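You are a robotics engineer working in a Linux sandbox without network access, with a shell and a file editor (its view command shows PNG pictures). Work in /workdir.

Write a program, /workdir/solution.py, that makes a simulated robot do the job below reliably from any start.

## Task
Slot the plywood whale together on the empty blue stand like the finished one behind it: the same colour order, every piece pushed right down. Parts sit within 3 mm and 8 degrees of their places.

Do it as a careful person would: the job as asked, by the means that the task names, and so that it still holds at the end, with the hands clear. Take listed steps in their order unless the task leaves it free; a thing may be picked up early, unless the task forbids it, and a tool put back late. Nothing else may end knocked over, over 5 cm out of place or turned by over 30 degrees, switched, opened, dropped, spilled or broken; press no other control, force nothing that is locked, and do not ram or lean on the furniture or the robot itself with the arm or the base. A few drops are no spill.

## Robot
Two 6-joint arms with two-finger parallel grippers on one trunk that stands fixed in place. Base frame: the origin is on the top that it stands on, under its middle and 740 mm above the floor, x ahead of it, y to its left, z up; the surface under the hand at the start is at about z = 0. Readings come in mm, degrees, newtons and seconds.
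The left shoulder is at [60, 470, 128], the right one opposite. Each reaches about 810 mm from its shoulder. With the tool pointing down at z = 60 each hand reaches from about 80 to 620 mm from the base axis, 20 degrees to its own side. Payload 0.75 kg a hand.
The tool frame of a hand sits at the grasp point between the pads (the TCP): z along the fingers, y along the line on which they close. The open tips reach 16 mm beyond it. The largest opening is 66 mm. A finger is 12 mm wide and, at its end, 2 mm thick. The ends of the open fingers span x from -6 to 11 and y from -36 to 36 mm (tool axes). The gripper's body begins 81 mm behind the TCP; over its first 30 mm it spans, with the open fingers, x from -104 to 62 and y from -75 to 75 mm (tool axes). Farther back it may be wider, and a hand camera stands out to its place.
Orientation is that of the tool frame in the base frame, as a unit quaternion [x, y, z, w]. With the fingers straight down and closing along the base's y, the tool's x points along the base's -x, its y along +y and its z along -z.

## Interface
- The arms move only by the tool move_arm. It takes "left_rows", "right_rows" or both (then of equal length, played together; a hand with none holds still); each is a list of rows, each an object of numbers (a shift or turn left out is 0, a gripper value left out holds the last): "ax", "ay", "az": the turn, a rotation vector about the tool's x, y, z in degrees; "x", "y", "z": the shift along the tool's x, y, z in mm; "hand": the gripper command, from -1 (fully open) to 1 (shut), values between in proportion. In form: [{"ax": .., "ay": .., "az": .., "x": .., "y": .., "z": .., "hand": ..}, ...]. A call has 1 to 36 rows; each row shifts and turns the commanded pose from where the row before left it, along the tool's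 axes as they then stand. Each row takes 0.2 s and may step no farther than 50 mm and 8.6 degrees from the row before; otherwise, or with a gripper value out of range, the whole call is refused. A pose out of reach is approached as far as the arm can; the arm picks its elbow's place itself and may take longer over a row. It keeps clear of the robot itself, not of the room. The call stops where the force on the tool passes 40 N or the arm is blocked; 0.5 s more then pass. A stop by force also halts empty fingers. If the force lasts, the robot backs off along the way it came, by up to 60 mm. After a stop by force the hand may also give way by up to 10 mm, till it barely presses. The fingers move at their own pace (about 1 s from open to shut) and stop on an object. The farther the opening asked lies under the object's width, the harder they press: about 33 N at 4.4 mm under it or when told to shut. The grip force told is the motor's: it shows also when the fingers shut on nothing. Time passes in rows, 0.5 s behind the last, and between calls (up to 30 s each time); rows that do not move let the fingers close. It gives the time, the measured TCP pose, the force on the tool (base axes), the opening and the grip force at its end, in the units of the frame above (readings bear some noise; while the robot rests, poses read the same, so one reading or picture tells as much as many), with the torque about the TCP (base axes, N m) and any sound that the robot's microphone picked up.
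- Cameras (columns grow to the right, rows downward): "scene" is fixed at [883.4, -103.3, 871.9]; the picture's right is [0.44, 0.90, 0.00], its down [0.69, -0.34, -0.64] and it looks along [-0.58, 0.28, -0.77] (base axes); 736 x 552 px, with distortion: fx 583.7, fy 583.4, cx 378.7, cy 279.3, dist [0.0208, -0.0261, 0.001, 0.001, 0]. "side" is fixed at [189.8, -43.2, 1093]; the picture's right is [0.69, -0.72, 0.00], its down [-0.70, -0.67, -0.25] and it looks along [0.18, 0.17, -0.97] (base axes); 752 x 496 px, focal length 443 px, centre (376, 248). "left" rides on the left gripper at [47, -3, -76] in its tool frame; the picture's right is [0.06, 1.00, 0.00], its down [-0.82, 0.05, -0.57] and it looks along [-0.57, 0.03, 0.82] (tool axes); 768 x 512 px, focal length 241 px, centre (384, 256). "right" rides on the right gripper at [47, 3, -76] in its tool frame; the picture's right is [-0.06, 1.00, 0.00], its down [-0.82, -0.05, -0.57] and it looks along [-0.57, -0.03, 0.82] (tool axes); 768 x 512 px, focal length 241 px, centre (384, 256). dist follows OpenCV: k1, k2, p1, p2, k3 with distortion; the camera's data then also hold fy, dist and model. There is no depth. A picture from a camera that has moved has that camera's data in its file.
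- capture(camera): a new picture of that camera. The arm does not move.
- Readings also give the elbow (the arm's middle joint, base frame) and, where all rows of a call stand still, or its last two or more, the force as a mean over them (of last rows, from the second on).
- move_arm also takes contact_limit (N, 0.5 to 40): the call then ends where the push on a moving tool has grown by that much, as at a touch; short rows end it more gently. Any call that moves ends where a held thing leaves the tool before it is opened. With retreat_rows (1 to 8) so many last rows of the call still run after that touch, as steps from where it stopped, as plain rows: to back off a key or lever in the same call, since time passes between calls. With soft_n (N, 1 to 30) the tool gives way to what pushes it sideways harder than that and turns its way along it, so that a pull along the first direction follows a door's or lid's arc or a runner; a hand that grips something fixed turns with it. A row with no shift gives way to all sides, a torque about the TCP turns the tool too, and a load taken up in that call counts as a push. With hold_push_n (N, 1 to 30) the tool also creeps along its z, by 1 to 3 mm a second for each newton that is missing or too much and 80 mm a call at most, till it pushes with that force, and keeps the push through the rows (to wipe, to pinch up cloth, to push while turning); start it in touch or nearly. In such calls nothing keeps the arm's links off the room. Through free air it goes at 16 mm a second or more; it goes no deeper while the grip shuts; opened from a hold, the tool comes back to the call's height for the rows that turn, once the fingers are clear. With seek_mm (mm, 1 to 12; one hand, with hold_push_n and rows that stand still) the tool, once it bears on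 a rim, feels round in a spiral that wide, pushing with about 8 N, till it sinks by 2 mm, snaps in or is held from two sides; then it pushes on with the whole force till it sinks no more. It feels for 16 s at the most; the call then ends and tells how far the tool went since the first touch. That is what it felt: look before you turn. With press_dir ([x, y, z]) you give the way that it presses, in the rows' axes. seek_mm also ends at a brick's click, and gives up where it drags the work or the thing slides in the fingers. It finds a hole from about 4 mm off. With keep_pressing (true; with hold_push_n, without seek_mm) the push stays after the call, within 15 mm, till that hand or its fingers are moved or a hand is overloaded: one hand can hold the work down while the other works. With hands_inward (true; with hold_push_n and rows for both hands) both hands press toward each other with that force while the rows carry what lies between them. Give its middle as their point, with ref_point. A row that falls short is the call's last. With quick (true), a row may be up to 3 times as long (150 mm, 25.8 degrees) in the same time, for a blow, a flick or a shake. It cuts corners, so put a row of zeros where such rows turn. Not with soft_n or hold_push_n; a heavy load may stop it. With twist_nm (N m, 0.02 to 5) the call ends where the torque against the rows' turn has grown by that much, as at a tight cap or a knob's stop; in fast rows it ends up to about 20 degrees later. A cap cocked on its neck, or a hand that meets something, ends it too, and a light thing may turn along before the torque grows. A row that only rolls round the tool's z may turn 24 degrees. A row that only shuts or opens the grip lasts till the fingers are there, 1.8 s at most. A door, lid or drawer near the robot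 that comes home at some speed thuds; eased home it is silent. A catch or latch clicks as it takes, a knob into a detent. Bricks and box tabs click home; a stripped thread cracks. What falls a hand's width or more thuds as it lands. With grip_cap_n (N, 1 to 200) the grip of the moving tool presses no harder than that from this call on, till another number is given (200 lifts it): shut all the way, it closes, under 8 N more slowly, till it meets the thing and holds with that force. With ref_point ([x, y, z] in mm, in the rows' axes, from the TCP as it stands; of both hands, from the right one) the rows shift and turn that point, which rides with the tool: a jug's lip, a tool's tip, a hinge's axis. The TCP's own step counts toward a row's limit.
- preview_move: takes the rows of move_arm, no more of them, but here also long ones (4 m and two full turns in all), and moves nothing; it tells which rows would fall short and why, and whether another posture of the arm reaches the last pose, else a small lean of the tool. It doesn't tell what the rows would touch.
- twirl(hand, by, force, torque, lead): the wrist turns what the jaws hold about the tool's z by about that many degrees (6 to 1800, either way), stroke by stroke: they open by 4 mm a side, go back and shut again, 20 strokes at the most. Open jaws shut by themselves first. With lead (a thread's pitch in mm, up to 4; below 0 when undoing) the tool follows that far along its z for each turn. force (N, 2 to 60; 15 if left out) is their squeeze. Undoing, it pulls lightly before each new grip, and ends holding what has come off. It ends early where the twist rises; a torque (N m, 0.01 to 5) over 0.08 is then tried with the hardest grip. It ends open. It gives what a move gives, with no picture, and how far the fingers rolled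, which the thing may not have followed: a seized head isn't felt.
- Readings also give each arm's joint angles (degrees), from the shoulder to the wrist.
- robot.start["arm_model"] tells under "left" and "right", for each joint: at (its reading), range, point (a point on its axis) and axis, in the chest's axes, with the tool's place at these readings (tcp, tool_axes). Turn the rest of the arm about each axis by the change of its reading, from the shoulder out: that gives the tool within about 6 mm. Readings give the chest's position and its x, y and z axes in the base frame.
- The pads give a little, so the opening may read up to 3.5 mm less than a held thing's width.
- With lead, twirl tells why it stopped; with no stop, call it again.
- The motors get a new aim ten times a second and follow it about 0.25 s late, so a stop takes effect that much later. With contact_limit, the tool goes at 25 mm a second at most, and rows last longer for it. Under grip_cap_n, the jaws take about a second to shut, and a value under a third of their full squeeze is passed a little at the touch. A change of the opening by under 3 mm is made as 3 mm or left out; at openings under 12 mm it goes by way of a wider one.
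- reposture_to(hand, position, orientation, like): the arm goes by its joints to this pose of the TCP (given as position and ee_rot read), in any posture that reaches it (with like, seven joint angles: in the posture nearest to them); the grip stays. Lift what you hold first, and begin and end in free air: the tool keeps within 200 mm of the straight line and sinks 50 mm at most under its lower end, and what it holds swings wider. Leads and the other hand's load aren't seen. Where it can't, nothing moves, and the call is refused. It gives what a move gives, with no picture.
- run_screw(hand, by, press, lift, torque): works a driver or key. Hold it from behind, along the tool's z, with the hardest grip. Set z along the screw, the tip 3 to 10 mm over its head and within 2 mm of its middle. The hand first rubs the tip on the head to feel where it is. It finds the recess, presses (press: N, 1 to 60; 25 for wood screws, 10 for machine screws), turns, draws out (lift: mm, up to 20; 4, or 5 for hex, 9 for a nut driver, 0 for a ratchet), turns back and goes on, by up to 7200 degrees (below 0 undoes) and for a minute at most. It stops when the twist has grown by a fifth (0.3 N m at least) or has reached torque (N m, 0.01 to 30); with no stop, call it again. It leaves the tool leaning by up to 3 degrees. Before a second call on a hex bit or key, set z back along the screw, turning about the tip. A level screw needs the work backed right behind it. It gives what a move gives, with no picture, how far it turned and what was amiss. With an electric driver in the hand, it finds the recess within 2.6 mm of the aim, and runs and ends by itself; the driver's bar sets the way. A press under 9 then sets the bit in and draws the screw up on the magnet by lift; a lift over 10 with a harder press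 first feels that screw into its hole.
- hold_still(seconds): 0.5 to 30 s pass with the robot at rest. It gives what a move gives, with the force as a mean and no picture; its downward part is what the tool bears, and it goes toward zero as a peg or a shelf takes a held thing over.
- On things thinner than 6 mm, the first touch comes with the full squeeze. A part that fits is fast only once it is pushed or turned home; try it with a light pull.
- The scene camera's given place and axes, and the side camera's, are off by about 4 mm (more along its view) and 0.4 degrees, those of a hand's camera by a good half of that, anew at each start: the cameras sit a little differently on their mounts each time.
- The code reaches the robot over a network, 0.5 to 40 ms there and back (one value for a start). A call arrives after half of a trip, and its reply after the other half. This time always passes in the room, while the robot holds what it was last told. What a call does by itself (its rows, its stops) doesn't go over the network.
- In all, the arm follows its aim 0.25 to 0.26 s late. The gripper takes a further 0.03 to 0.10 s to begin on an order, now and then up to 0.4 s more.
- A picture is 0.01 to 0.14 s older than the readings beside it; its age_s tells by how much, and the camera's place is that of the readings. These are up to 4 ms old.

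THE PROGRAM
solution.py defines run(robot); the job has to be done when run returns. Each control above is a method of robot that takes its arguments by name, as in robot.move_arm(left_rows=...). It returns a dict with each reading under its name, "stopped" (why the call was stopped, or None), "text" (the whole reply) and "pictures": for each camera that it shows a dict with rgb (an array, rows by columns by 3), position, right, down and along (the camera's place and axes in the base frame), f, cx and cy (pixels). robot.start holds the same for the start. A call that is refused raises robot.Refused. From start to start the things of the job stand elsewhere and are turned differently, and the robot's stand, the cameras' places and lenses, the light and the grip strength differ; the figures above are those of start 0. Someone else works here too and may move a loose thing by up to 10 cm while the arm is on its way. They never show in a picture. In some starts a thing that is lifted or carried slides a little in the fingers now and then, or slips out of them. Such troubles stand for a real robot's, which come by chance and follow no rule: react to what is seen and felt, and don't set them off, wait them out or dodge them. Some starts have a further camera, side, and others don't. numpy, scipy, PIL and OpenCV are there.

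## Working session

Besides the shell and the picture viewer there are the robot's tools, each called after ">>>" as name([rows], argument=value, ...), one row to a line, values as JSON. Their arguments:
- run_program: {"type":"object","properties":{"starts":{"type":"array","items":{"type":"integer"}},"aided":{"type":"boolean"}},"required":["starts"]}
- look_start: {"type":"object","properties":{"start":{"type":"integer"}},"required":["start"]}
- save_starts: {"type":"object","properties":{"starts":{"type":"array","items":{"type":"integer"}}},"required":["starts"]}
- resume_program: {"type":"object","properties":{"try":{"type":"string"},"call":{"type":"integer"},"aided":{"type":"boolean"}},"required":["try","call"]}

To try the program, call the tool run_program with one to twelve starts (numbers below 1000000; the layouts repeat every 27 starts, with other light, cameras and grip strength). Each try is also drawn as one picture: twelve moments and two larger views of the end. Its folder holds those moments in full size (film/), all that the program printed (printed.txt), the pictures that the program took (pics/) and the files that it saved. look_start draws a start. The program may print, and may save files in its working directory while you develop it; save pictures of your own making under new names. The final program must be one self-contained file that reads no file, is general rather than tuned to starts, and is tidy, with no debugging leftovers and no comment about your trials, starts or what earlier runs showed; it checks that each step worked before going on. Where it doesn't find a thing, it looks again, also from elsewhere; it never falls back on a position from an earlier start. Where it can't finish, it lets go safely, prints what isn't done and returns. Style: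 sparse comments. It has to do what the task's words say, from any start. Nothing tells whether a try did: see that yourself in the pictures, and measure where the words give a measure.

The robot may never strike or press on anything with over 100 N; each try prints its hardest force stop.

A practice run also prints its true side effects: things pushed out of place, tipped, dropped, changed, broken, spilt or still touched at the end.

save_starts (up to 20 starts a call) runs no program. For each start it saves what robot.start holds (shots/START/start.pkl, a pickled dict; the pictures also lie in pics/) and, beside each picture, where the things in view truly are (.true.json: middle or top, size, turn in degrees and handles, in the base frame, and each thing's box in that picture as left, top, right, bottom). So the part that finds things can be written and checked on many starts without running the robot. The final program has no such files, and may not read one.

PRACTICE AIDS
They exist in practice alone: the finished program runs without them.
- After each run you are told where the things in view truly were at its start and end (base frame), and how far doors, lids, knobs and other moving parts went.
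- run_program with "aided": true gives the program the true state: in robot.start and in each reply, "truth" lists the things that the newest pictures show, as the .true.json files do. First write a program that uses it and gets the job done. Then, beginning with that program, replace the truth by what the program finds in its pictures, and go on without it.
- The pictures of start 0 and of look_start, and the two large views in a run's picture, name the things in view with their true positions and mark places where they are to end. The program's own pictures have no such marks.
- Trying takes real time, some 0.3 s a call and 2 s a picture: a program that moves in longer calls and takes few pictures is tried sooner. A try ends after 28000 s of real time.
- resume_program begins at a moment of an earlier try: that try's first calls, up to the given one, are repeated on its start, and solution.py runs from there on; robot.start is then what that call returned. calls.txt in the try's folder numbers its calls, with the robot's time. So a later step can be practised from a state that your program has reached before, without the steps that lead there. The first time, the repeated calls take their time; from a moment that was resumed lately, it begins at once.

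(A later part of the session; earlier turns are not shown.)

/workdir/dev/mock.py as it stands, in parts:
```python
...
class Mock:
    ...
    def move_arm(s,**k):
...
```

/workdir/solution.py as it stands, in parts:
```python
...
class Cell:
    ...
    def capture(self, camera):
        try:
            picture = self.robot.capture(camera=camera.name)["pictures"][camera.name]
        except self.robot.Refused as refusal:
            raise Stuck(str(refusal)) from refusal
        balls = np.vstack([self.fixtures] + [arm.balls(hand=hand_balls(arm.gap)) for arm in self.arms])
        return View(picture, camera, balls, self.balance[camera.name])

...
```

```bash
cd /workdir && sed -n 285,385p runs/028_start40506/log.txt | cut -c1-230; echo ------; sed -n 205,262p runs/028_start42308/log.txt | cut -c1-230
```

```text
154          blue rib sup 0.89/107 
154    take left blue rib
155      > l 5 free miss [-0.9 -0.4 -0.3] [ 0.64 -0.19  0.15 -0.39 -0.03  0.85] gap 22.4 F [ 0. -0.  1.] q [ 41 -48 155  -2  55   8]
156      > l 5 free miss [-0.8  1.5 -0.5] [-0.03 -0.16  0.1  -0.18  0.37  0.03] gap 22.4 F [ 1. -1. -2.] q [ 40 -45 157  -2  50   8]
157      > l 2 free miss [ 0.1 -0.3  0.4] [ 0.02  0.15 -0.17  0.03  0.14 -0.14] gap 22.4 F [ 2. -1.  0.] q [ 40 -45 157  -2  50   7]
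157     grip 0.0
158      gap 4.9 32.7
159     > l 6 push miss [-0.5 -0.3  0.5] [ 0.22 -0.13 -0.03 -0.02  0.13  0.29] gap 4.9 F [ 0. -0. -1.] q [ 40 -47 153  -2  56   7]
160     > l 4 free miss [ 0.6 -0.3  1.1] [-0.26 -0.04 -0.15  0.21 -0.03 -0.27] gap 4.9 F [ 1.  1. -1.] q [ 40 -49 147  -1  64   7]
160   plan blue rib
160    0.3s left 20@-15,64 w6 None  
160   insert left blue rib
161     > l 25 free miss [-0.2  2.1 -0.6] [-0.01 -0.31  0.56 -0.04 -0.07  0.08] gap 4.9 F [-1.  6. -4.] q [ 79  15  75 -19  87  78]
161    watch right blue rib
162      > r 25 free miss [-1.2 -1.9 -1. ] [-0.1  -0.22  0.62  0.13 -0.05 -0.37] gap 65.7 F [-2. -2. -1.] q [ 38  22 107  81  70   7]
164      sweep blue rib blue (70, 70) 0.56 [-38.   0.  -5.   0.  62.  -0.] 0.0s
164      try blue rib 2 0.65 0.5s
164     look ri le 0.9s chi 13 sta 0.88/1125 blu 0.65/217
164          blue rib off [-2.18  1.72 99.12 -0.04 -0.26  0.08] sd [0.4 0.3 0.3 0.2 0.6 0.4] sup 0.65/217 in left hand [ 2.1 -0.1 -0.5  0.2 -0.2 -0.1] lean -0.0
165     > l 5 free miss [ 0.2 -0.8 -0.4] [ 0.05  0.13 -0.09 -0.14 -0.08  0.  ] gap 4.9 F [-0. -1.  0.] q [ 79  16  77 -19  84  78]
167      sweep blue rib blue (70, 70) 0.79 [ -4.  -0. -10.   0.   9.  -0.] 0.0s
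167      try blue rib 2 0.64 0.5s
167     look ri le 0.9s chi 2 sta 0.88/1147 blu 0.63/247
167          blue rib off [ 0.71 -0.77 81.94  0.09 -0.73 -0.1 ] sd [0.4 0.2 0.3 0.2 0.5 0.4] sup 0.63/247 in left hand [ 2.4 -0.2 -0.6  0.1 -0.8 -0.1] lean -0.0
168     > l 2 free miss [ 0.5 -0.  -1.5] [ 0.04 -0.05  0.42 -0.27 -0.47  0.12] gap 4.9 F [-0.  1. -3.] q [ 79  16  78 -18  83  78]
169     > l 4 push miss [-1.1 -1.2  0.6] [ 0.13  0.16 -0.37  0.12  0.2   0.19] gap 4.9 F [ 1. -5.  1.] q [ 79  16  79 -18  82  79]
170      sweep blue rib blue (70, 70) 0.91 [-1. -0. -8.  0.  4. -0.] 0.0s
170      try blue rib 2 0.62 0.3s
170     look ri 0.6s chi 2 sta 0.79/476 blu 0.63/163
170          blue rib off [-0.24 -0.88 70.77  0.04 -1.59 -0.14] sd [0.6 0.8 0.5 0.6 0.7 0.7] sup 0.63/163 in left hand [ 3.4 -0.2 -0.5 -0.  -2.5  0.2] lean -0.0
171     > l 7 push miss [ 0.5 -1.5  0.1] [-0.04  0.29 -0.46  0.06  0.12 -0.02] gap 4.9 F [ 2. -7.  2.] q [ 78  17  82 -16  78  79]
173      sweep blue rib blue (70, 70) 0.84 [-8.  0.  4.  0. 18. -0.] 0.0s
173      try blue rib 2 0.72 0.5s
173     look ri le 1.0s chi 19 sta 0.80/1244 blu 0.70/208
173          blue rib off [ 1.32 -1.17 43.06  0.06 -1.32  0.37] sd [0.6 0.5 0.3 0.4 0.7 0.5] sup 0.70/208 in left hand [ 2.9  0.1  1.3 -0.2 -3.2  0.1] lean -0.6
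174     > l 2 free miss [1.  0.  0.8] [-0.02 -0.05 -0.03 -0.26 -0.02  0.19] gap 4.9 F [ 0.  2. -3.] q [ 77  17  82 -15  78  78]
175     > l 2 free miss [ 0.7 -0.1  1.1] [-0.05  0.12 -0.38 -0.06  0.4  -0.07] gap 4.9 F [-0.  4. -3.] q [ 77  17  82 -15  79  78]
176     > l 5 push miss [ 0.9 -1.4  2.5] [ 0.    0.01 -0.46 -0.18  0.13  0.23] gap 4.9 F [ 2. -6.  2.] q [ 77  17  83 -15  77  79]
177     > l 5 push miss [ 0.8 -2.5  7.6] [ 0.11 -0.24 -1.03 -0.28  0.57  0.17] gap 4.9 F [-0.  3.  5.] q [ 77  17  83 -16  76  79]
178     look ri 0.2s chi 4 sta 0.76/468 blu 0.74/104
178          blue rib off [ 1.45 -3.11 32.05 -0.6  -2.38  0.32] sd [0.8 0.9 0.3 0.7 0.9 0.8] sup 0.74/104 in left hand [ 3.3  0.1  2.2 -0.2 -3.9  0.3] lean -1.8
179     > l 4 push miss [-1.9 -0.7  0.9] [ 0.25 -0.01 -0.15 -0.02  0.17  0.25] gap 4.9 F [ 0. -1. -2.] q [ 76  17  80 -13  80  76]
181      sweep stand blue (125, 125) 0.48 [-0.  4.  0.  0.  0.  0.] 0.2s
181      try stand 1 0.28 0.3s
181     look ri le 1.0s chi 4 sta 0.19/1225 blu 0.75/203
181          blue rib off [-1.83 -0.86 45.48 -0.16  0.06  0.26] sd [0.4 0.5 0.3 0.4 0.6 0.5] sup 0.75/203 in left hand [ 3.9  0.   2.  -0.2 -3.9 -0.2] lean -1.7
181    forget stand
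181    STUCK the stand isn't where it was
181   recover
181    grip 0.0
182     gap 4.9 33.3
183     > r 16 push miss [-0.2 -0.6 -0.9] [-0.04 -0.01  0.15 -0.05  0.04  0.03] gap 65.7 F [ 4.  2. -0.] q [ 38  13 101  75  74  23]
184     > l 5 push miss [-1.5  0.2 -2.8] [ 0.16  0.12  0.35  0.02 -0.18  0.14] gap 4.9 F [ 1.  0. -4.] q [ 76  17  79 -13  81  76]
185     > l 9 push miss [-0.5 -0.5 -3.5] [ 0.    0.46 -0.07  0.16  0.15 -0.1 ] gap 4.9 F [ 1. -4.  0.] q [ 76  17  71 -13  89  74]
185    park right
186      > r 23 free miss [ 1.8 -0.9 -1.6] [-0.51  0.38  0.05  0.33 -0.27 -0.4 ] gap 65.7 F [ 4. -1.  1.] q [  4 -35 115   0  80   0]
186    park left
187      > l 27 free miss [ 0.4 -0.4  0.3] [-0.22  0.2  -0.21  0.38  0.17 -0.34] gap 4.9 F [3. 0. 2.] q [  5 -35 115   0  80   0]
187    park right
187   survey blue rib
188     look sc 0.3s chi 2 rai 0.77/119 blo 0.82/183 mod 0.83/599 blo 0.89/200
188          blue rib sup 0.00/0 [ 3.9  0.   2.  -0.2 -3.9 -0.2]
188      sweep stand blue (470, 600) 0.48 [213.  63.] 0.3s
188     0.6s missing [] colours True slots True
188   plan blue rib
188    0.3s left 16@-12,67 w6 None  
188   insert left blue rib
189     > l 28 free miss [-0.4  0.1 -3. ] [ 0.19  0.32  0.12 -0.36  0.13  0.2 ] gap 4.9 F [-2.  7. -4.] q [ 78  21  65 -14  92  76]
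189    watch right blue rib
190      > r 25 free miss [-1.3 -0.1 -0.5] [ 0.1  -0.13  0.35  0.17 -0.16  0.3 ] gap 65.7 F [-1. -1. -2.] q [ 32  21 118  86  76   6]
192      sweep stand blue (125, 125) 0.60 [-4. -0.  0.  0.  0.  0.] 0.3s
192      try stand 1 0.67 0.3s
192      sweep blue rib blue (70, 70) 0.52 [-10.  -0. -24.  -0.  18.  -0.] 0.0s
192      try blue rib 2 0.69 0.5s
192     look ri le 1.7s chi 16 sta 0.58/1157 blu 0.68/199
192          blue rib off [-0.59  0.54 98.79  0.15  2.69  0.1 ] sd [0.5 0.3 0.3 0.2 0.8 0.4] sup 0.68/199 in left hand [ 1.6 -0.  -0.   0.2 -1.4 -0.2] lean -1.3
193     > l 5 free miss [ 0.3 -1.3 -1.7] [-0.07  0.12  0.12  0.14 -0.49  0.23] gap 4.9 F [-0. -4. -0.] q [ 79  21  70 -16  87  78]
195      sweep stand blue (125, 125) 0.58 [-4. -0. -0.  0.  0.  0.] 0.3s
195      try stand 1 0.68 0.3s
195      sweep blue rib blue (70, 70) 0.77 [-10.  -0. -16.  -0.  18.  -0.] 0.0s
195      try blue rib 2 0.66 0.5s
195     look ri le 1.6s chi 6 sta 0.64/1163 blu 0.65/236
195          blue rib off [-0.1  -1.55 80.67 -0.18  0.68  0.13] sd [0.4 0.3 0.3 0.2 0.6 0.4] sup 0.65/236 in left hand [ 1.6 -0.1 -0.2  0.2 -1.1 -0.2] lean -1.2
196     > l 2 free miss [ 0.2  0.  -0.5] [-0.1  -0.11  0.24  0.18 -0.31  0.18] gap 4.9 F [  2. -10.   3.] q [ 79  20  71 -16  87  79]
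197     > l 4 push miss [-0.   0.5  1.4] [-0.02 -0.13 -0.06  0.04  0.17 -0.22] gap 4.9 F [ 1. -4.  1.] q [ 79  20  72 -17  86  79]
198      sweep blue rib blue (70, 70) 0.85 [-5. -0. -9.  0. 13. -0.] 0.0s
198      try blue rib 2 0.54 0.3s
198     look ri 0.6s chi 1 sta 0.75/451 blu 0.51/160
198          blue rib off [ 0.6   0.53 71.36  0.06  0.41 -0.34] sd [0.6 0.9 0.5 0.6 0.7 0.7] sup 0.51/160 in left hand [ 1.9 -0.1 -0.1  0.2 -1.4 -0.2] lean -0.5
199     > l 7 push miss [-0.1  0.1  2.3] [ 0.01 -0.05 -0.37  0.02  0.46 -0.42] gap 4.9 F [-0.  2. -1.] q [ 80  21  76 -17  81  81]
201      sweep blue rib blue (70, 70) 0.86 [-8.  0.  4.  0. 18. -0.] 0.0s
201      try blue rib 1 0.70 0.3s
201     look ri le 0.7s chi 4 sta 0.83/1259 blu 0.69/205
201          blue rib off [-0.19  0.86 46.72  0.43 -0.47 -0.76] sd [0.4 0.3 0.3 0.3 0.5 0.4] sup 0.69/205 in left hand [ 2.2  0.2  0.1  0.1 -1.8  0.3] lean -0.5
202     > l 2 free miss [-0.3  0.1  2. ] [-0.02 -0.14 -0.19  0.15  0.23 -0.1 ] gap 4.9 F [-1.  3. -2.] q [ 79  21  76 -17  81  81]
203     > l 5 push miss [0.4 0.3 1.7] [ 0.03 -0.12 -0.09 -0.19  0.17 -0.1 ] gap 4.9 F [ 0. -7.  2.] q [ 79  21  78 -17  80  82]
204     > l 5 push miss [-0.1  0.3 -0.2] [-0.    0.    0.02  0.03  0.05 -0.25] gap 4.9 F [ 0. -2. -1.] q [ 79  22  79 -17  78  82]
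205     look ri 0.2s chi 2 sta 0.76/443 blu 0.76/85
205          blue rib off [ 1.65  0.32 23.77  0.25 -2.57 -0.56] sd [0.8 0.9 0.4 0.7 1.  0.7] sup 0.76/85 in left hand [ 2.7  0.2  1.6  0.1 -3.9  0.5] lean -1.0
206     > l 4 push miss [1.5 0.4 2.6] [-0.09 -0.28 -0.01 -0.25  0.04 -0.52] gap 4.9 F [-0.  5. -2.] q [ 78  22  79 -15  77  81]
207     > l 5 push miss [1.5 0.  6.2] [-0.11 -0.56 -0.29 -0.15  0.28 -0.21] gap 4.9 F [ 1. -5.  4.] q [ 78  22  80 -15  76  81]
------
131     look le ri 0.3s chi 4 sta 0.90/897 blu 0.95/235
131          blue rib off [-4.01 -0.26 98.06 -0.59  4.4   0.32] sd [0.2 0.3 0.3 0.2 0.3 0.3] sup 0.95/235 in right hand [ 0.3 -0.   1.5 -0.2 -4.6 -0.6] lean 0.0
132     > r 5 free miss [1.2 0.6 1.1] [-0.1  -0.01 -0.24 -0.   -0.01  0.31] gap 4.8 F [-2. -5. -4.] q [61 16 84 30 93 70]
134     look le ri 0.3s chi 1 sta 0.90/818 blu 0.98/249
134          blue rib off [-1.04 -1.12 83.28 -0.04  0.02 -0.17] sd [0.2 0.3 0.4 0.2 0.3 0.3] sup 0.98/249 in right hand [ 0.3  0.1  1.4 -0.1 -4.6 -0.7] lean 0.0
135     > r 2 free miss [-0.3  0.6  1.9] [ 0.11  0.03 -0.44 -0.05  0.32  0.14] gap 4.8 F [-2. -3. -1.] q [61 16 84 30 93 70]
136     > r 5 push miss [ 0.4 -0.5 -0.3] [-0.04 -0.03  0.06 -0.12  0.   -0.26] gap 4.8 F [-2. -3. -3.] q [61 16 86 29 91 69]
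137     look le 0.2s chi 1 sta 0.95/409 blu 0.94/177
137          blue rib off [-0.44  0.15 69.86 -0.07  0.02  0.31] sd [0.3 0.5 0.4 0.5 0.4 0.7] sup 0.94/177 in right hand [ 0.6  0.1  1.7 -0.1 -4.6 -0.7] lean -0.0
138     > r 7 push miss [-0.3  0.  -0.8] [ 0.03 -0.13  0.32  0.03 -0.39 -0.17] gap 4.8 F [-1. -0. -2.] q [61 17 90 30 87 67]
140     look le ri 0.3s chi 3 sta 0.85/925 blu 0.87/205
140          blue rib off [-0.16 -0.01 43.92 -0.19  0.15 -0.14] sd [0.3 0.3 0.3 0.2 0.4 0.4] sup 0.87/205 in right hand [ 0.3  0.1  1.2 -0.1 -4.5 -0.7] lean 0.1
141     > r 5 push miss [-0.1  0.6 -3.1] [ 0.04  0.33  0.15  0.05 -0.32 -0.19] gap 4.8 F [-0.  1. -2.] q [61 18 91 30 86 66]
142     > r 4 push miss [-0.5 -0.1 -1.4] [ 0.04  0.06  0.21  0.04 -0.21  0.08] gap 4.8 F [-0.  1. -3.] q [61 18 92 30 85 65]
143     look le 0.1s chi 1 sta 0.95/438 blu 0.98/86
143          blue rib off [ 0.4  -0.02 23.34  0.25 -0.62 -0.13] sd [0.5 0.7 0.4 0.6 0.6 0.7] sup 0.98/86 in right hand [ 0.1  0.1  1.5 -0.1 -4.3 -0.7] lean -0.3
144     > r 4 push miss [-0.3  0.2 -0.6] [-0.01 -0.13  0.33  0.17 -0.44 -0.21] gap 4.8 F [-0.  0. -1.] q [61 18 93 30 82 64]
145     > r 4 push miss [-0.2  0.3 -2.3] [ 0.07  0.26  0.07 -0.04 -0.21  0.37] gap 4.8 F [ 2.  3. -2.] q [61 19 94 29 81 64]
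146     > r 4 push miss [0.8 0.7 4.3] [-0.35 -0.31 -0.17  0.68  0.33 -0.32] gap 4.8 F [ 1. -1.  6.] q [61 20 94 30 81 62]
147      sweep blue rib blue (70, 70) 0.00 [-109.   -0.   68.   -0.   75.   -0.] 0.0s
147      try blue rib 1 0.39 0.2s
147     look le 0.5s chi 3 sta 0.94/527 blu 0.21/57
147          blue rib off [ 1.77 -1.7   0.68 -0.74 -0.25 -0.09] sd [2.9 1.1 0.6 0.8 2.6 0.9] sup 0.21/57 in right hand [ 1.5  0.1  2.6 -0.1 -4.5 -0.7] lean -0.1
147    STUCK the blue rib isn't where it was
147   recover
147    grip 0.0
148     gap 4.8 33.3
149     > r 1 push miss [-0.1 -0.   0.1] [ 0.03  0.04 -0.09 -0.06  0.12  0.09] gap 4.8 F [ 0. -1. -2.] q [61 20 94 30 81 62]
149    grip 14.0
150     gap 13.8 0.0
151     > r 6 free miss [ 1.5  0.6 -0.7] [-0.06  0.16 -0.2  -0.17 -0.12  0.05] gap 13.8 F [4. 6. 2.] q [58 19 89 29 87 63]
151    park left
153      > l 37 free miss [0.4 0.2 2.7] [-0.38 -0.27 -0.2   0.43 -0.18 -0.62] gap 65.5 F [ 3. -0.  4.] q [  5 -35 115   0  80  -1]
153    park right
154      > r 24 free miss [ 1.1 -1.1 -1.6] [-0.49  0.18  0.19  0.26 -0.31 -0.73] gap 13.8 F [ 2. -1.  2.] q [  5 -35 115   0  80  -1]
154    park left
154    park right
154  fit green rib
154   plan green rib
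154    0.5s left 60@18,72 w6 None  
154   pick left green rib
156     > l 40 free miss [-1.1 -0.7 -2.4] [ 0.09  0.57  0.29  0.32 -0.16  0.09] gap 65.5 F [ 1. -1. -2.] q [  47    2  119   32  112 -146]
158     look le sc 0.4s chi 1 sta 0.97/280 rai 0.88/99 blo 0.92/165 blo 0.81/624 mod 0.85/294 gre 0.87/115
158          green rib sup 0.87/115 
158    grip 22.0
159     gap 21.6 0.1
160     > l 8 free miss [-0.4  0.3  1.2] [-0.1  -0.29  0.14  0.15  0.09 -0.33] gap 21.6 F [-2.  2. -0.] q [  46   10  124   30  101 -154]
161     look le 0.1s chi 2 sta 0.00/0 rai 0.00/0 blo 0.00/0 blo 0.82/513 mod 0.00/0 gre 0.88/139
161          green rib sup 0.88/139 
161    take left green rib
162      > l 5 free miss [ 1.5 -1.3  1.5] [-0.1  -0.23 -0.34  0.04  0.11  0.19] gap 21.6 F [ 1. -1. -2.] q [  48    9  127   31   98 -154]
163      > l 6 free miss [ 0.6 -0.7  0.5] [-0.08 -0.08 -0.1   0.08 -0.   -0.02] gap 21.6 F [ 2. -1. -0.] q [  50    9  130   32   95 -154]
163     grip 0.0
164      gap 4.8 33.4
165     > l 6 push miss [-0.7 -0.7 -0.1] [ 0.22  0.3  -0.14  0.14  0.15  0.15] gap 4.8 F [ 2. -2. -2.] q [  50    6  129   33   99 -152]
166     > l 4 free miss [-0.8  0.5 -1. ] [ 0.22  0.23  0.06 -0.14  0.    0.09] gap 4.8 F [ 1.  0. -1.] q [  50    2  126   33  105 -147]
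166   plan green rib
166    0.3s right 40@-17,68 w6 [ 194. -100.  291.    0.   -2.   72.]  crowd 0.0
```

```bash
cd /workdir && ls runs/028_start40506/ov | sed -n 1,200p | tr '\n' ' ' | cut -c1-1500; python3 - <<'EOF'
import cv2,numpy as np
d='/workdir/runs/028_start40506/ov/'
fs=['173_right.jpg','178_right.jpg','181_right.jpg','181_left.jpg']
ims=[cv2.imread(d+f) for f in fs]
ims=[cv2.resize(i,(900,600)) for i in ims]
cv2.imwrite('/workdir/dev/a.png',np.vstack([np.hstack(ims[:2]),np.hstack(ims[2:])]))
EOF
```

```text
003_scene.jpg 004_side.jpg 006_left.jpg 008_left.jpg 010_left.jpg 012_left.jpg 015_left.jpg 017_right.jpg 020_right.jpg 023_right.jpg 025_right.jpg 028_left.jpg 028_scene.jpg 031_left.jpg 041_scene.jpg 042_side.jpg 045_left.jpg 048_left.jpg 048_scene.jpg 051_left.jpg 062_right.jpg 066_right.jpg 077_left.jpg 077_right.jpg 080_left.jpg 080_right.jpg 088_left.jpg 090_left.jpg 095_left.jpg 095_right.jpg 099_right.jpg 099_scene.jpg 102_right.jpg 111_left.jpg 115_left.jpg 127_left.jpg 127_right.jpg 130_left.jpg 130_right.jpg 133_right.jpg 136_left.jpg 136_right.jpg 139_right.jpg 142_right.jpg 147_left.jpg 147_right.jpg 151_left.jpg 151_scene.jpg 154_left.jpg 164_left.jpg 164_right.jpg 167_left.jpg 167_right.jpg 170_right.jpg 173_left.jpg 173_right.jpg 178_right.jpg 181_left.jpg 181_right.jpg 188_scene.jpg 192_left.jpg 192_right.jpg 195_left.jpg 195_right.jpg 198_right.jpg 201_left.jpg 201_right.jpg 205_right.jpg 208_right.jpg 210_right.jpg 212_right.jpg 217_left.jpg 217_right.jpg 221_right.jpg 221_scene.jpg 224_right.jpg 236_left.jpg 236_right.jpg 239_left.jpg 239_right.jpg 243_left.jpg 246_left.jpg 246_right.jpg 250_left.jpg 253_left.jpg 253_right.jpg 256_left.jpg 260_left.jpg 265_left.jpg 265_right.jpg 269_left.jpg 269_scene.jpg 272_left.jpg 286_left.jpg 286_right.jpg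 289_left.jpg 289_right.jpg 291_right.jpg 294_left.jpg 294_right.jpg 299_right.jpg 302_left.jpg 302_right.jpg 306_right.jpg 311_right.jpg 316_left.jpg 316_right.jpg 319_left.jpg 319_scene.jpg 322_left.jpg 331_left.jp
```

View /workdir/dev/a.png

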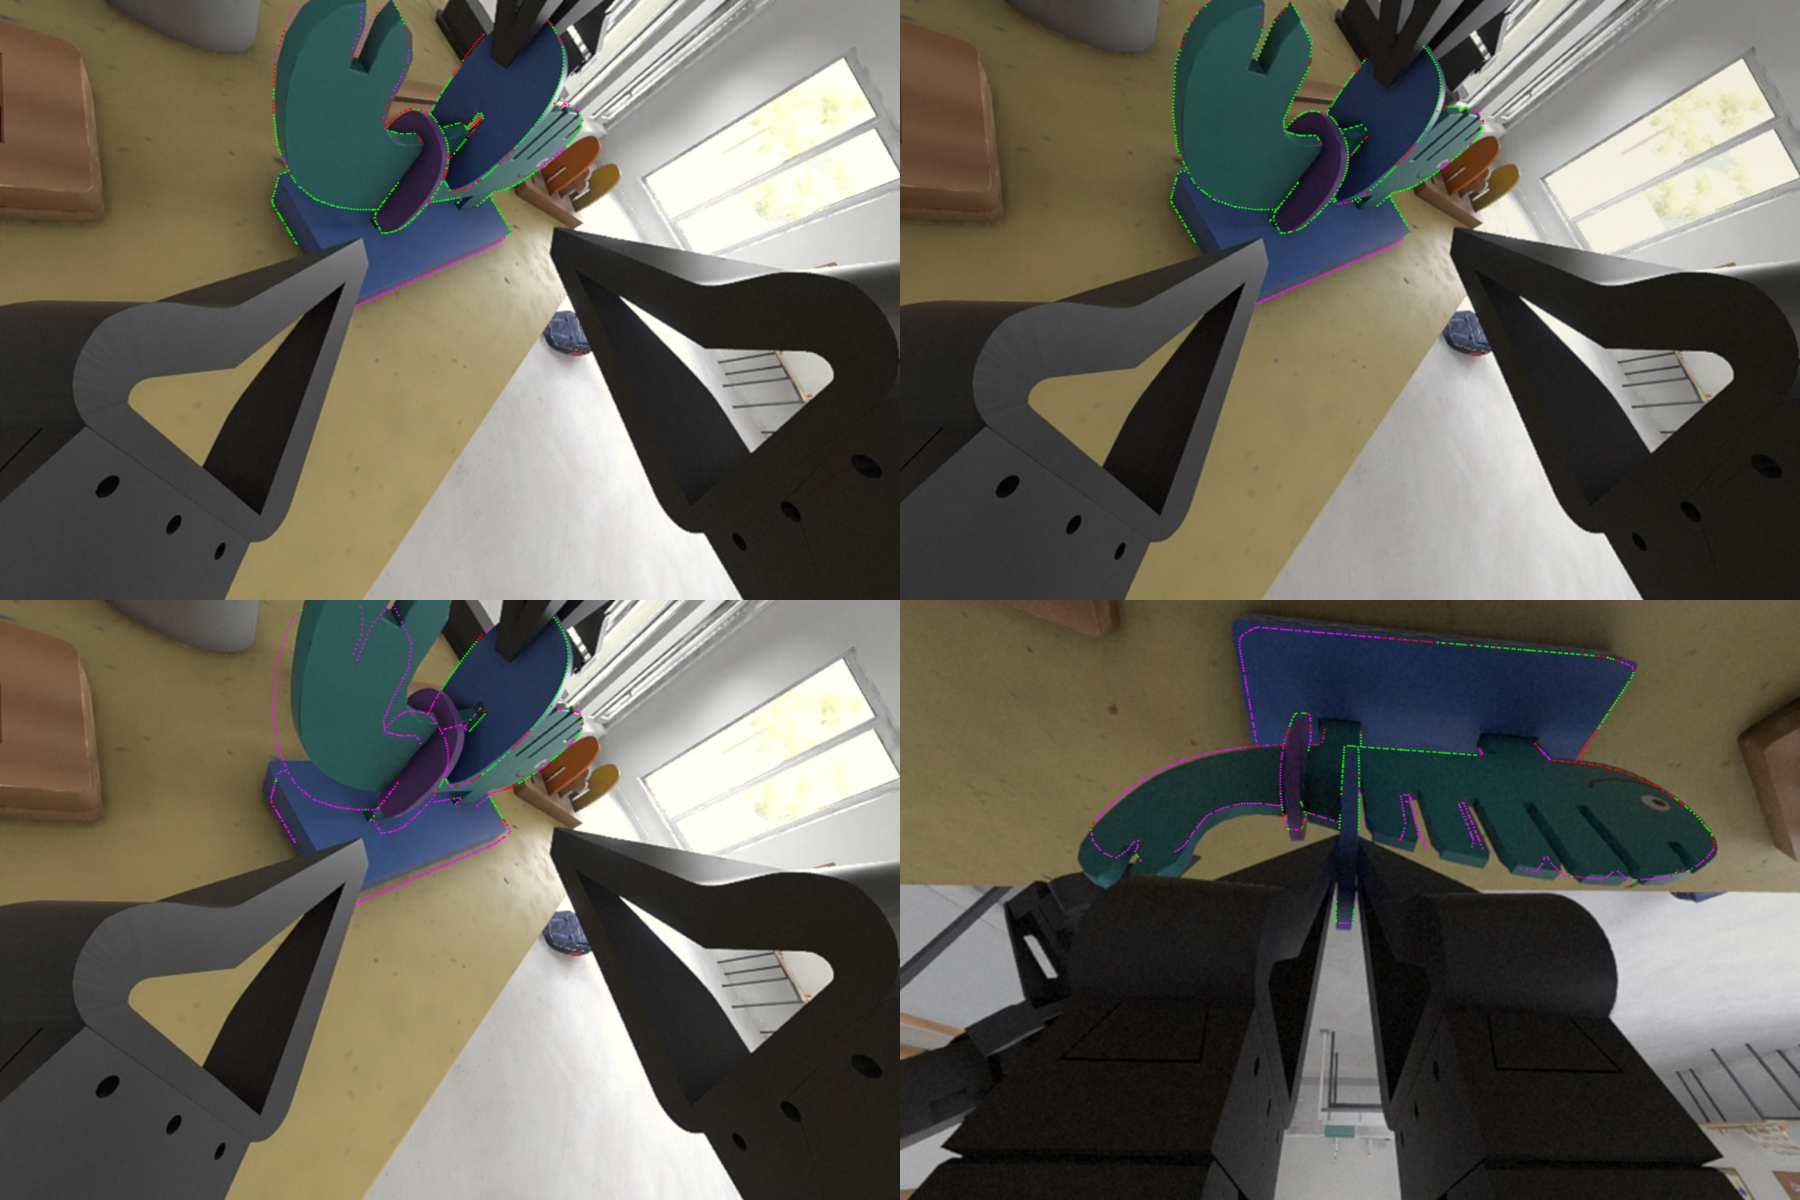

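```bash
cd /workdir && sed -n 174,190p runs/028_start40506/calls.txt | cut -c1-200; python3 - <<'EOF'
import pickle
L=pickle.load(open('/workdir/runs/028_start40506/rec.pkl','rb'))[0]
for k in range(176,187):
    n,a,r,p=L[k-1]; print(k,n,list(a),len(a.get('left_rows',[])),r.get('left_position'),r.get('left_ft_force'),r.get('left_ft_torque'),r.get('left_grasp_force'))
EOF
grep -n -A45 "insert right orange" runs/028_start43487/log.txt | cut -c1-200
```

```text
174 426.0 s move_arm
175 427.5 s move_arm
176 429.6 s move_arm
177 431.7 s move_arm
178 431.7 s capture
179 433.8 s move_arm
180 433.8 s capture
181 433.9 s capture
182 435.5 s move_arm
183 439.9 s move_arm
184 442.0 s move_arm
185 444.9 s move_arm
186 450.6 s move_arm
187 457.2 s move_arm
188 457.2 s capture
189 465.2 s move_arm
190 472.6 s move_arm
176 move_arm ['left_rows'] 8 [212.0, 39.4, 152.1] [1.9, -6.4, 2.3] [0.22, -0.03, 0.02] 33.1
177 move_arm ['left_rows'] 8 [211.8, 38.3, 148.2] [-0.5, 2.9, 4.8] [-0.01, -0.03, 0.02] 32.9
178 capture ['camera'] 0 None None None None
179 move_arm ['left_rows'] 7 [211.9, 39.8, 162.0] [0.2, -0.7, -2.3] [0.07, -0.12, 0.02] 32.7
180 capture ['camera'] 0 None None None None
181 capture ['camera'] 0 None None None None
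182 move_arm ['left_rows'] 1 [211.9, 39.7, 162.0] [-0.5, 0.2, -0.9] [0.13, -0.17, -0.01] 33.3
183 move_arm ['right_rows'] 0 [211.7, 39.7, 162.1] [-0.1, -1.0, -1.0] [0.04, -0.18, 0.03] 32.9
184 move_arm ['left_rows'] 8 [210.2, 39.9, 170.3] [0.9, 0.1, -3.9] [-0.11, 0.04, -0.01] 33.4
185 move_arm ['left_rows'] 12 [209.5, 39.4, 210.5] [0.6, -3.8, 0.3] [0.1, 0.07, 0.01] 32.9
186 move_arm ['right_rows'] 0 [209.3, 39.4, 211.3] [0.1, -3.2, 0.2] [0.01, 0.08, -0.01] 32.6
433:270   insert right orange rib
434-271     > r 24 free miss [-1.2  0.2  0.2] [ 0.31  0.22 -0.22 -0.25  0.56  0.52] gap 4.8 F [-1.  1.  0.] q [ 87   1  97 -47  69  85]
435-271    watch left orange rib
436-271     grip 66.0
437-272      gap 66.0 0.1
438-273      > l 31 free miss [-1.2 -0.1 -0.5] [0.09 0.05 0.07 0.01 0.13 0.31] gap 66.0 F [-1.  1. -0.] q [ 41  20 105  81  71  17]
439-275     look le ri 0.3s chi 10 sta 0.73/708 ora 0.77/355
440-275          orange rib off [ -7.02   0.37 116.77  -0.27   4.44  -0.88] sd [0.5 0.2 1.3 0.2 0.5 0.3] sup 0.77/355 in right hand [2.8 0.1 3.  0.7 4.6 0.1] lean 1.8
441-276     > r 4 free miss [1.1 0.4 0.8] [-0.14 -0.01 -0.05 -0.18 -0.17  0.03] gap 4.8 F [1. 4. 2.] q [ 88   1 102 -54  65  92]
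442-278     look le ri 0.3s chi 6 sta 0.72/712 ora 0.87/373
443-278          orange rib off [  0.34   0.43 100.92   0.17   1.1    0.01] sd [0.4 0.2 0.3 0.2 0.4 0.2] sup 0.87/373 in right hand [ 5.4 -0.   5.9  0.7  5.8  0.2] lean 1.8
444-279     > r 2 free miss [-0.1 -0.2 -1.2] [-0.02 -0.03  0.24 -0.01 -0.2  -0.11] gap 4.8 F [ 0. -1. -0.] q [ 89   0 103 -55  66  93]
445-280     > r 4 push miss [-0.4 -0.6 -0.9] [ 0.07  0.01  0.13  0.02  0.1  -0.15] gap 4.8 F [-1. -2.  1.] q [ 89   1 105 -56  65  94]
446-281      sweep stand blue (125, 125) 0.30 [ 4. -1. -0.  0.  0.  3.] 0.3s
447-281      try stand 1 0.71 0.2s
448-281     look le 0.8s chi 1 sta 0.71/543 ora 0.88/239
449-281          orange rib off [-1.15 -1.27 91.09 -0.31 -0.07 -0.23] sd [0.5 0.6 0.3 0.4 0.5 0.6] sup 0.88/239 in right hand [ 5.8 -0.   5.9  0.8  5.8  0.3] lean 1.9
450-282     > r 8 push miss [0.5 0.1 0.3] [-0.14 -0.01 -0.16  0.28 -0.05 -0.51] gap 4.8 F [-1.  2.  0.] q [ 89   3 109 -58  61 100]
451-284     look le ri 0.4s chi 2 sta 0.73/1074 ora 0.81/268
452-284          orange rib off [-0.26 -0.11 56.12 -0.23  0.81  0.38] sd [0.5 0.2 0.3 0.2 0.5 0.3] sup 0.81/268 in right hand [ 5.8 -0.   6.2  0.7  6.4  0.2] lean 1.9
453-285     > r 5 push miss [-0.   0.   0.9] [ 0.   -0.   -0.22  0.2   0.2  -0.48] gap 4.8 F [-0.  0. -0.] q [ 89   4 110 -60  61 103]
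454-286     > r 5 push miss [-0.5 -0.1  3.2] [ 0.13 -0.19 -0.38  0.23  0.51 -0.36] gap 4.8 F [-0. -3.  1.] q [ 89   4 111 -60  60 105]
455-287      sweep stand blue (125, 125) 0.25 [ 4. -1. -0.  0.  0.  3.] 0.3s
456-287      try stand 1 0.68 0.2s
457-287     look le 0.9s chi 1 sta 0.66/514 ora 0.82/112
458-287          orange rib off [-2.68  0.17 42.01  0.18  1.11 -0.3 ] sd [0.8 1.  0.3 0.6 0.7 0.6] sup 0.82/112 in right hand [ 5.5 -0.   5.8  0.8  7.7  0.3] lean 2.0
459-288     > r 4 push miss [-2.2  1.5 -2.5] [ 0.12  0.28 -0.23  0.68 -0.2  -0.2 ] gap 4.8 F [-0.  4.  1.] q [ 89   3 110 -60  61 103]
460-290      sweep stand blue (125, 125) 0.21 [ 4. -1. -0.  0.  0.  3.] 0.5s
461-290      try stand 1 0.56 0.4s
462-290     look le ri 1.5s chi 7 sta 0.56/1081 ora 0.83/238
463-290          orange rib off [-1.96  1.05 53.18  0.31  0.38  0.24] sd [0.6 0.3 0.3 0.2 0.6 0.4] sup 0.83/238 in right hand [ 5.5 -0.   5.6  0.8  7.3  0.3] lean 1.9
464-291     > r 2 free miss [-1.3  0.1  0.1] [ 0.03 -0.22  0.01  0.51 -0.26 -0.48] gap 4.8 F [-1.  0.  0.] q [ 89   3 110 -60  61 102]
465-292     > r 2 free miss [-1.4 -0.   0.1] [ 0.08 -0.22  0.07  0.38 -0.21 -0.35] gap 4.8 F [ 0. -2. -0.] q [ 90   3 110 -60  61 103]
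466-293     > r 2 free miss [-1.1  0.9  0.2] [ 0.18  0.09 -0.1  -0.08  0.05  0.02] gap 4.8 F [-1.  1. -1.] q [ 90   4 110 -61  62 103]
467-294     > r 4 push miss [-1.   0.3  1.2] [ 0.25  0.01 -0.07 -0.26  0.3  -0.14] gap 4.8 F [-1. -1. -0.] q [ 90   4 110 -61  61 104]
468-295     > r 4 push miss [-0.7  1.4  7.8] [ 0.33 -0.48 -0.45 -0.57  0.53 -0.5 ] gap 4.8 F [-3.  1.  7.] q [ 90   4 111 -62  61 105]
469-296      sweep stand blue (125, 125) 0.25 [ 8. -2. -0.  0.  0.  3.] 0.3s
470-296      try stand 1 0.67 0.2s
471-296     look le 0.9s chi 6 sta 0.64/518 ora 0.79/122
472-296          orange rib off [-1.35  3.39 46.18 -0.01  0.04 -0.04] sd [0.7 1.  0.3 0.6 0.6 0.7] sup 0.79/122 in right hand [ 5.8 -0.   5.7  0.9  8.5  0.5] lean 2.1
473-297     > r 4 push miss [-1.1  1.7  0.9] [ 0.15  0.14 -0.39  0.14  0.09 -0.15] gap 4.8 F [-2.  4.  0.] q [ 90   3 110 -62  61 103]
474-299     look le ri 0.4s chi 7 sta 0.75/1065 ora 0.86/251
475-299          orange rib off [-0.54  2.19 57.3  -0.27 -0.16  0.19] sd [0.5 0.3 0.3 0.2 0.5 0.4] sup 0.86/251 in right hand [ 5.8 -0.1  6.1  0.9  8.2  0.1] lean 2.1
476-300     > r 2 free miss [-2.   0.5  1.2] [ 0.28 -0.14 -0.07  0.11  0.09 -0.45] gap 4.8 F [-1. -2.  0.] q [ 89   3 110 -62  61 103]
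477-301     > r 2 free miss [-1.7  0.7  0.4] [ 0.24 -0.02 -0.06  0.04  0.05 -0.23] gap 4.8 F [-1. -1.  0.] q [ 89   3 110 -62  61 104]
478-302     > r 2 free miss [-1.3 -0.   0.6] [ 0.25  0.02 -0.1   0.01  0.36  0.3 ] gap 4.8 F [-2. -0. -0.] q [ 89   3 110 -62  61 104]
```

```bash
cd /workdir && cat > dev/mkw.py <<'EOF'
import pickle,sys
run,calls,cap,hand,cam=sys.argv[1],eval(sys.argv[2]),eval(sys.argv[3]),sys.argv[4],sys.argv[5]
L=pickle.load(open(f'/workdir/runs/{run}/rec.pkl','rb'))[0]
rows=[L[k-1][1][hand+'_rows'] for k in calls]
open('/workdir/solution.py','w').write(f'''ROWS={rows!r}
def run(robot):
    def tell(r): print(r["stopped"],r["{hand}_position"],r["{hand}_ft_force"],r["{hand}_ft_torque"],r["{hand}_finger_gap"],r["{hand}_grasp_force"])
    cap={cap!r}
    robot.capture(camera="{cam}")
    if cap:
        tell(robot.move_arm({hand}_rows=[{{"hand":1}}],grip_cap_n=cap))
    robot.capture(camera="{cam}")
    for rows in ROWS:
        tell(robot.move_arm({hand}_rows=rows))
        robot.capture(camera="{cam}")
    if cap:
        r=robot.move_arm({hand}_rows=[{{"hand":1}}],grip_cap_n=200); tell(r); print(r["text"][:300])
    robot.capture(camera="{cam}")
''')
EOF
python3 dev/mkw.py 028_start40506 "[179,184,185]" 0 left right
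```

```text
(no output)
```

>>> resume_program(try="028_start40506", call=178)

```text
start 40506: the program ran to its end; ended at 439 s after 9 calls; force stops 0; side effects: whale blue is still touched; picture: runs/029_start40506/film.png
truly, at the start (base frame, mm): blue whale stand middle [219.0, 80.0, 12.0], turned -94.0 degrees; whale body middle [93.0, 173.0, 78.0], turned 92.0 degrees; red whale rib middle [106.0, -151.0, 61.0], turned 71.0 degrees; orange whale rib middle [228.0, 387.0, 60.0], turned 54.0 degrees; yellow whale rib middle [277.0, 456.0, 58.0], turned 54.0 degrees; green whale rib middle [78.0, -230.0, 54.0], turned 71.0 degrees; blue whale rib middle [203.0, 353.0, 48.0], turned 54.0 degrees; purple whale rib middle [120.0, -111.0, 43.0], turned 71.0 degrees; whale tail middle [92.0, -191.0, 43.0], turned 71.0 degrees; whale spout middle [252.0, 421.0, 43.0], turned 54.0 degrees; grooved block middle [240.0, 404.0, 11.0], turned 54.0 degrees
truly, at the end (base frame, mm): blue whale stand middle [209.0, 60.0, 12.0], turned -92.0 degrees; whale body middle [208.0, 51.0, 78.0], turned -92.0 degrees; red whale rib middle [106.0, -151.0, 61.0], turned 71.0 degrees; orange whale rib middle [228.0, 387.0, 60.0], turned 54.0 degrees; yellow whale rib middle [277.0, 456.0, 58.0], turned 54.0 degrees; green whale rib middle [78.0, -230.0, 54.0], turned 71.0 degrees; blue whale rib middle [215.0, 31.0, 179.0], turned 86.0 degrees; purple whale rib middle [206.0, -13.0, 77.0], turned 88.0 degrees; whale tail middle [92.0, -191.0, 43.0], turned 71.0 degrees; whale spout middle [252.0, 421.0, 43.0], turned 54.0 degrees; grooved block middle [99.0, -171.0, 11.0], turned 71.0 degrees; grooved rail middle [93.0, 157.0, 11.0], turned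 92.0 degrees; finished whale model middle [-152.0, -65.0, 92.0], turned 75.0 degrees; grooved block middle [240.0, 404.0, 11.0], turned 54.0 degrees
None [212.1, 39.5, 161.9] [0.1, -1.3, -1.4] [0.09, -0.16, -0.02] 4.9 33.1
None [210.2, 39.6, 171.1] [1.2, -3.8, -1.5] [0.19, 0.04, -0.01] 4.9 33.1
None [209.7, 38.0, 212.7] [0.6, -0.5, -1.2] [-0.09, 0.03, 0.01] 4.9 32.9
```

```bash
cd /workdir && cat > dev/strip.py <<'EOF'
import cv2,numpy as np,glob,sys
fs=sorted(f for f in glob.glob(f'/workdir/runs/{sys.argv[1]}/pics/*.png') if '/000_' not in f)
ims=[cv2.resize(cv2.imread(f)[0:330,180:620],None,fx=1.2,fy=1.2) for f in fs]
ims+= [ims[0]*0]*(-len(ims)%3)
cv2.imwrite('/workdir/dev/a.png',np.vstack([np.hstack(ims[k:k+3]) for k in range(0,len(ims),3)])); print(fs)
EOF
python3 dev/strip.py 029_start40506; python3 dev/mkw.py 028_start40506 "[179,184,185]" 4 left right
```

```text
['/workdir/runs/029_start40506/pics/215_right.png', '/workdir/runs/029_start40506/pics/216_right.png', '/workdir/runs/029_start40506/pics/217_right.png', '/workdir/runs/029_start40506/pics/219_right.png', '/workdir/runs/029_start40506/pics/221_right.png', '/workdir/runs/029_start40506/pics/223_right.png', '/workdir/runs/029_start40506/pics/224_right.png']
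```

View /workdir/dev/a.png

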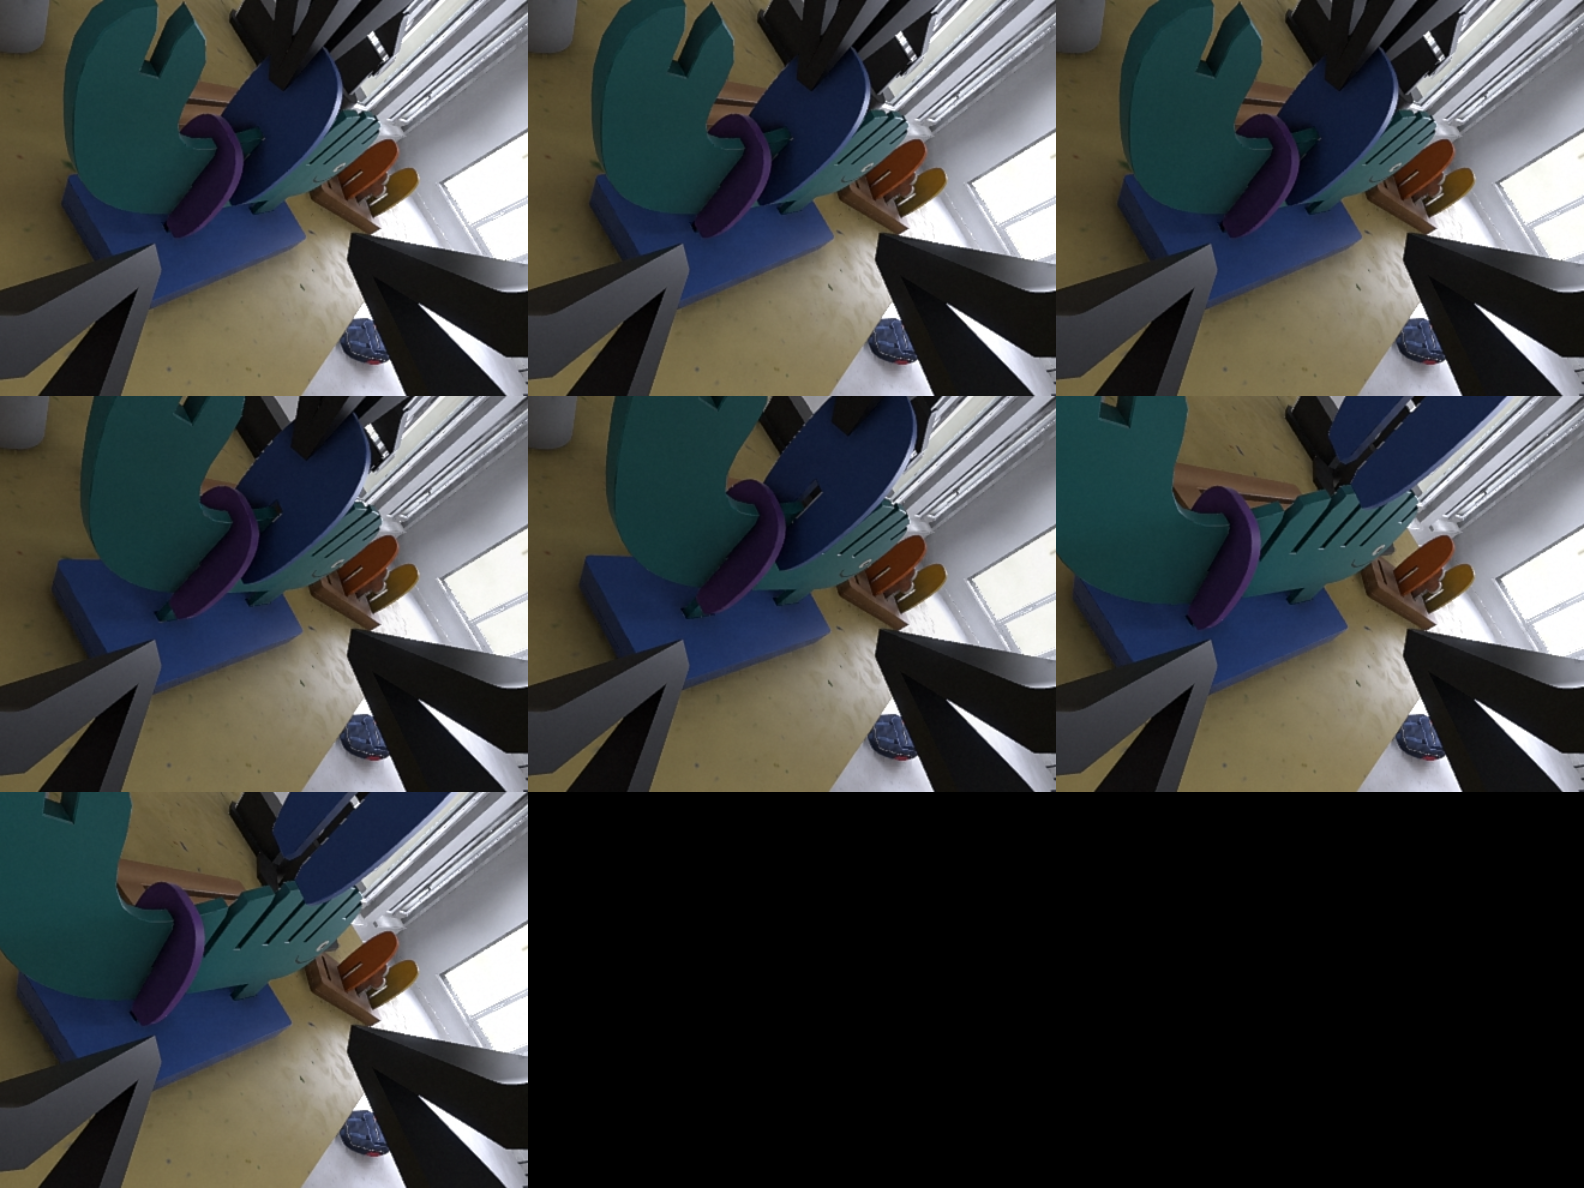

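>>> resume_program(try="028_start40506", call=178)

```text
start 40506: the program ran to its end; ended at 440 s after 11 calls; force stops 0; side effects: whale blue is still touched; picture: runs/030_start40506/film.png
truly, at the start (base frame, mm): blue whale stand middle [219.0, 80.0, 12.0], turned -94.0 degrees; whale body middle [93.0, 173.0, 78.0], turned 92.0 degrees; red whale rib middle [106.0, -151.0, 61.0], turned 71.0 degrees; orange whale rib middle [228.0, 387.0, 60.0], turned 54.0 degrees; yellow whale rib middle [277.0, 456.0, 58.0], turned 54.0 degrees; green whale rib middle [78.0, -230.0, 54.0], turned 71.0 degrees; blue whale rib middle [203.0, 353.0, 48.0], turned 54.0 degrees; purple whale rib middle [120.0, -111.0, 43.0], turned 71.0 degrees; whale tail middle [92.0, -191.0, 43.0], turned 71.0 degrees; whale spout middle [252.0, 421.0, 43.0], turned 54.0 degrees; grooved block middle [240.0, 404.0, 11.0], turned 54.0 degrees
truly, at the end (base frame, mm): blue whale stand middle [218.0, 81.0, 12.0], turned -94.0 degrees; whale body middle [217.0, 71.0, 78.0], turned -94.0 degrees; red whale rib middle [106.0, -151.0, 61.0], turned 71.0 degrees; orange whale rib middle [228.0, 387.0, 60.0], turned 54.0 degrees; yellow whale rib middle [277.0, 456.0, 58.0], turned 54.0 degrees; green whale rib middle [78.0, -230.0, 54.0], turned 71.0 degrees; blue whale rib middle [215.0, 32.0, 180.0], turned 86.0 degrees; purple whale rib middle [213.0, 7.0, 77.0], turned 86.0 degrees; whale tail middle [92.0, -191.0, 43.0], turned 71.0 degrees; whale spout middle [252.0, 421.0, 43.0], turned 54.0 degrees; grooved block middle [99.0, -171.0, 11.0], turned 71.0 degrees; grooved rail middle [93.0, 157.0, 11.0], turned 92.0 degrees; finished whale model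 middle [-152.0, -65.0, 92.0], turned 75.0 degrees; grooved block middle [240.0, 404.0, 11.0], turned 54.0 degrees
None [211.3, 38.4, 148.1] [-0.3, 5.5, 1.6] [-0.14, -0.06, -0.06] 5.7 5.3
None [212.7, 40.2, 160.2] [0.5, 0.3, -0.9] [-0.06, 0.07, -0.01] 5.7 5.9
None [210.7, 38.9, 173.4] [-0.4, -0.5, 0.5] [-0.02, 0.09, 0.03] 5.7 5.4
None [208.5, 39.3, 212.9] [-1.7, 4.2, -4.7] [-0.16, 0.02, -0.02] 5.7 5.7
None [208.3, 38.9, 212.9] [0.8, -4.6, 1.4] [0.17, -0.02, 0.03] 4.9 33.1
clock: 440.2
left_position: [208.3, 38.9, 212.9]
left_ee_rot: [0.021, 0.994, 0.006, 0.111]
left_ft_force: [0.8, -4.6, 1.4]
left_mean force: [-0.16, -0.73, -1.21]
left_ft_torque: [0.17, -0.02, 0.03]
left_finger_gap: 4.9
left_grasp_force: 33.1
left_joint angles: [76.5, 17.1, 0.0, 70.8, -12.5, 89.4, 73
```

```bash
cd /workdir && python3 dev/strip.py 030_start40506
```

```text
['/workdir/runs/030_start40506/pics/216_right.png', '/workdir/runs/030_start40506/pics/217_right.png', '/workdir/runs/030_start40506/pics/219_right.png', '/workdir/runs/030_start40506/pics/221_right.png', '/workdir/runs/030_start40506/pics/223_right.png', '/workdir/runs/030_start40506/pics/225_right.png', '/workdir/runs/030_start40506/pics/227_right.png']
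```

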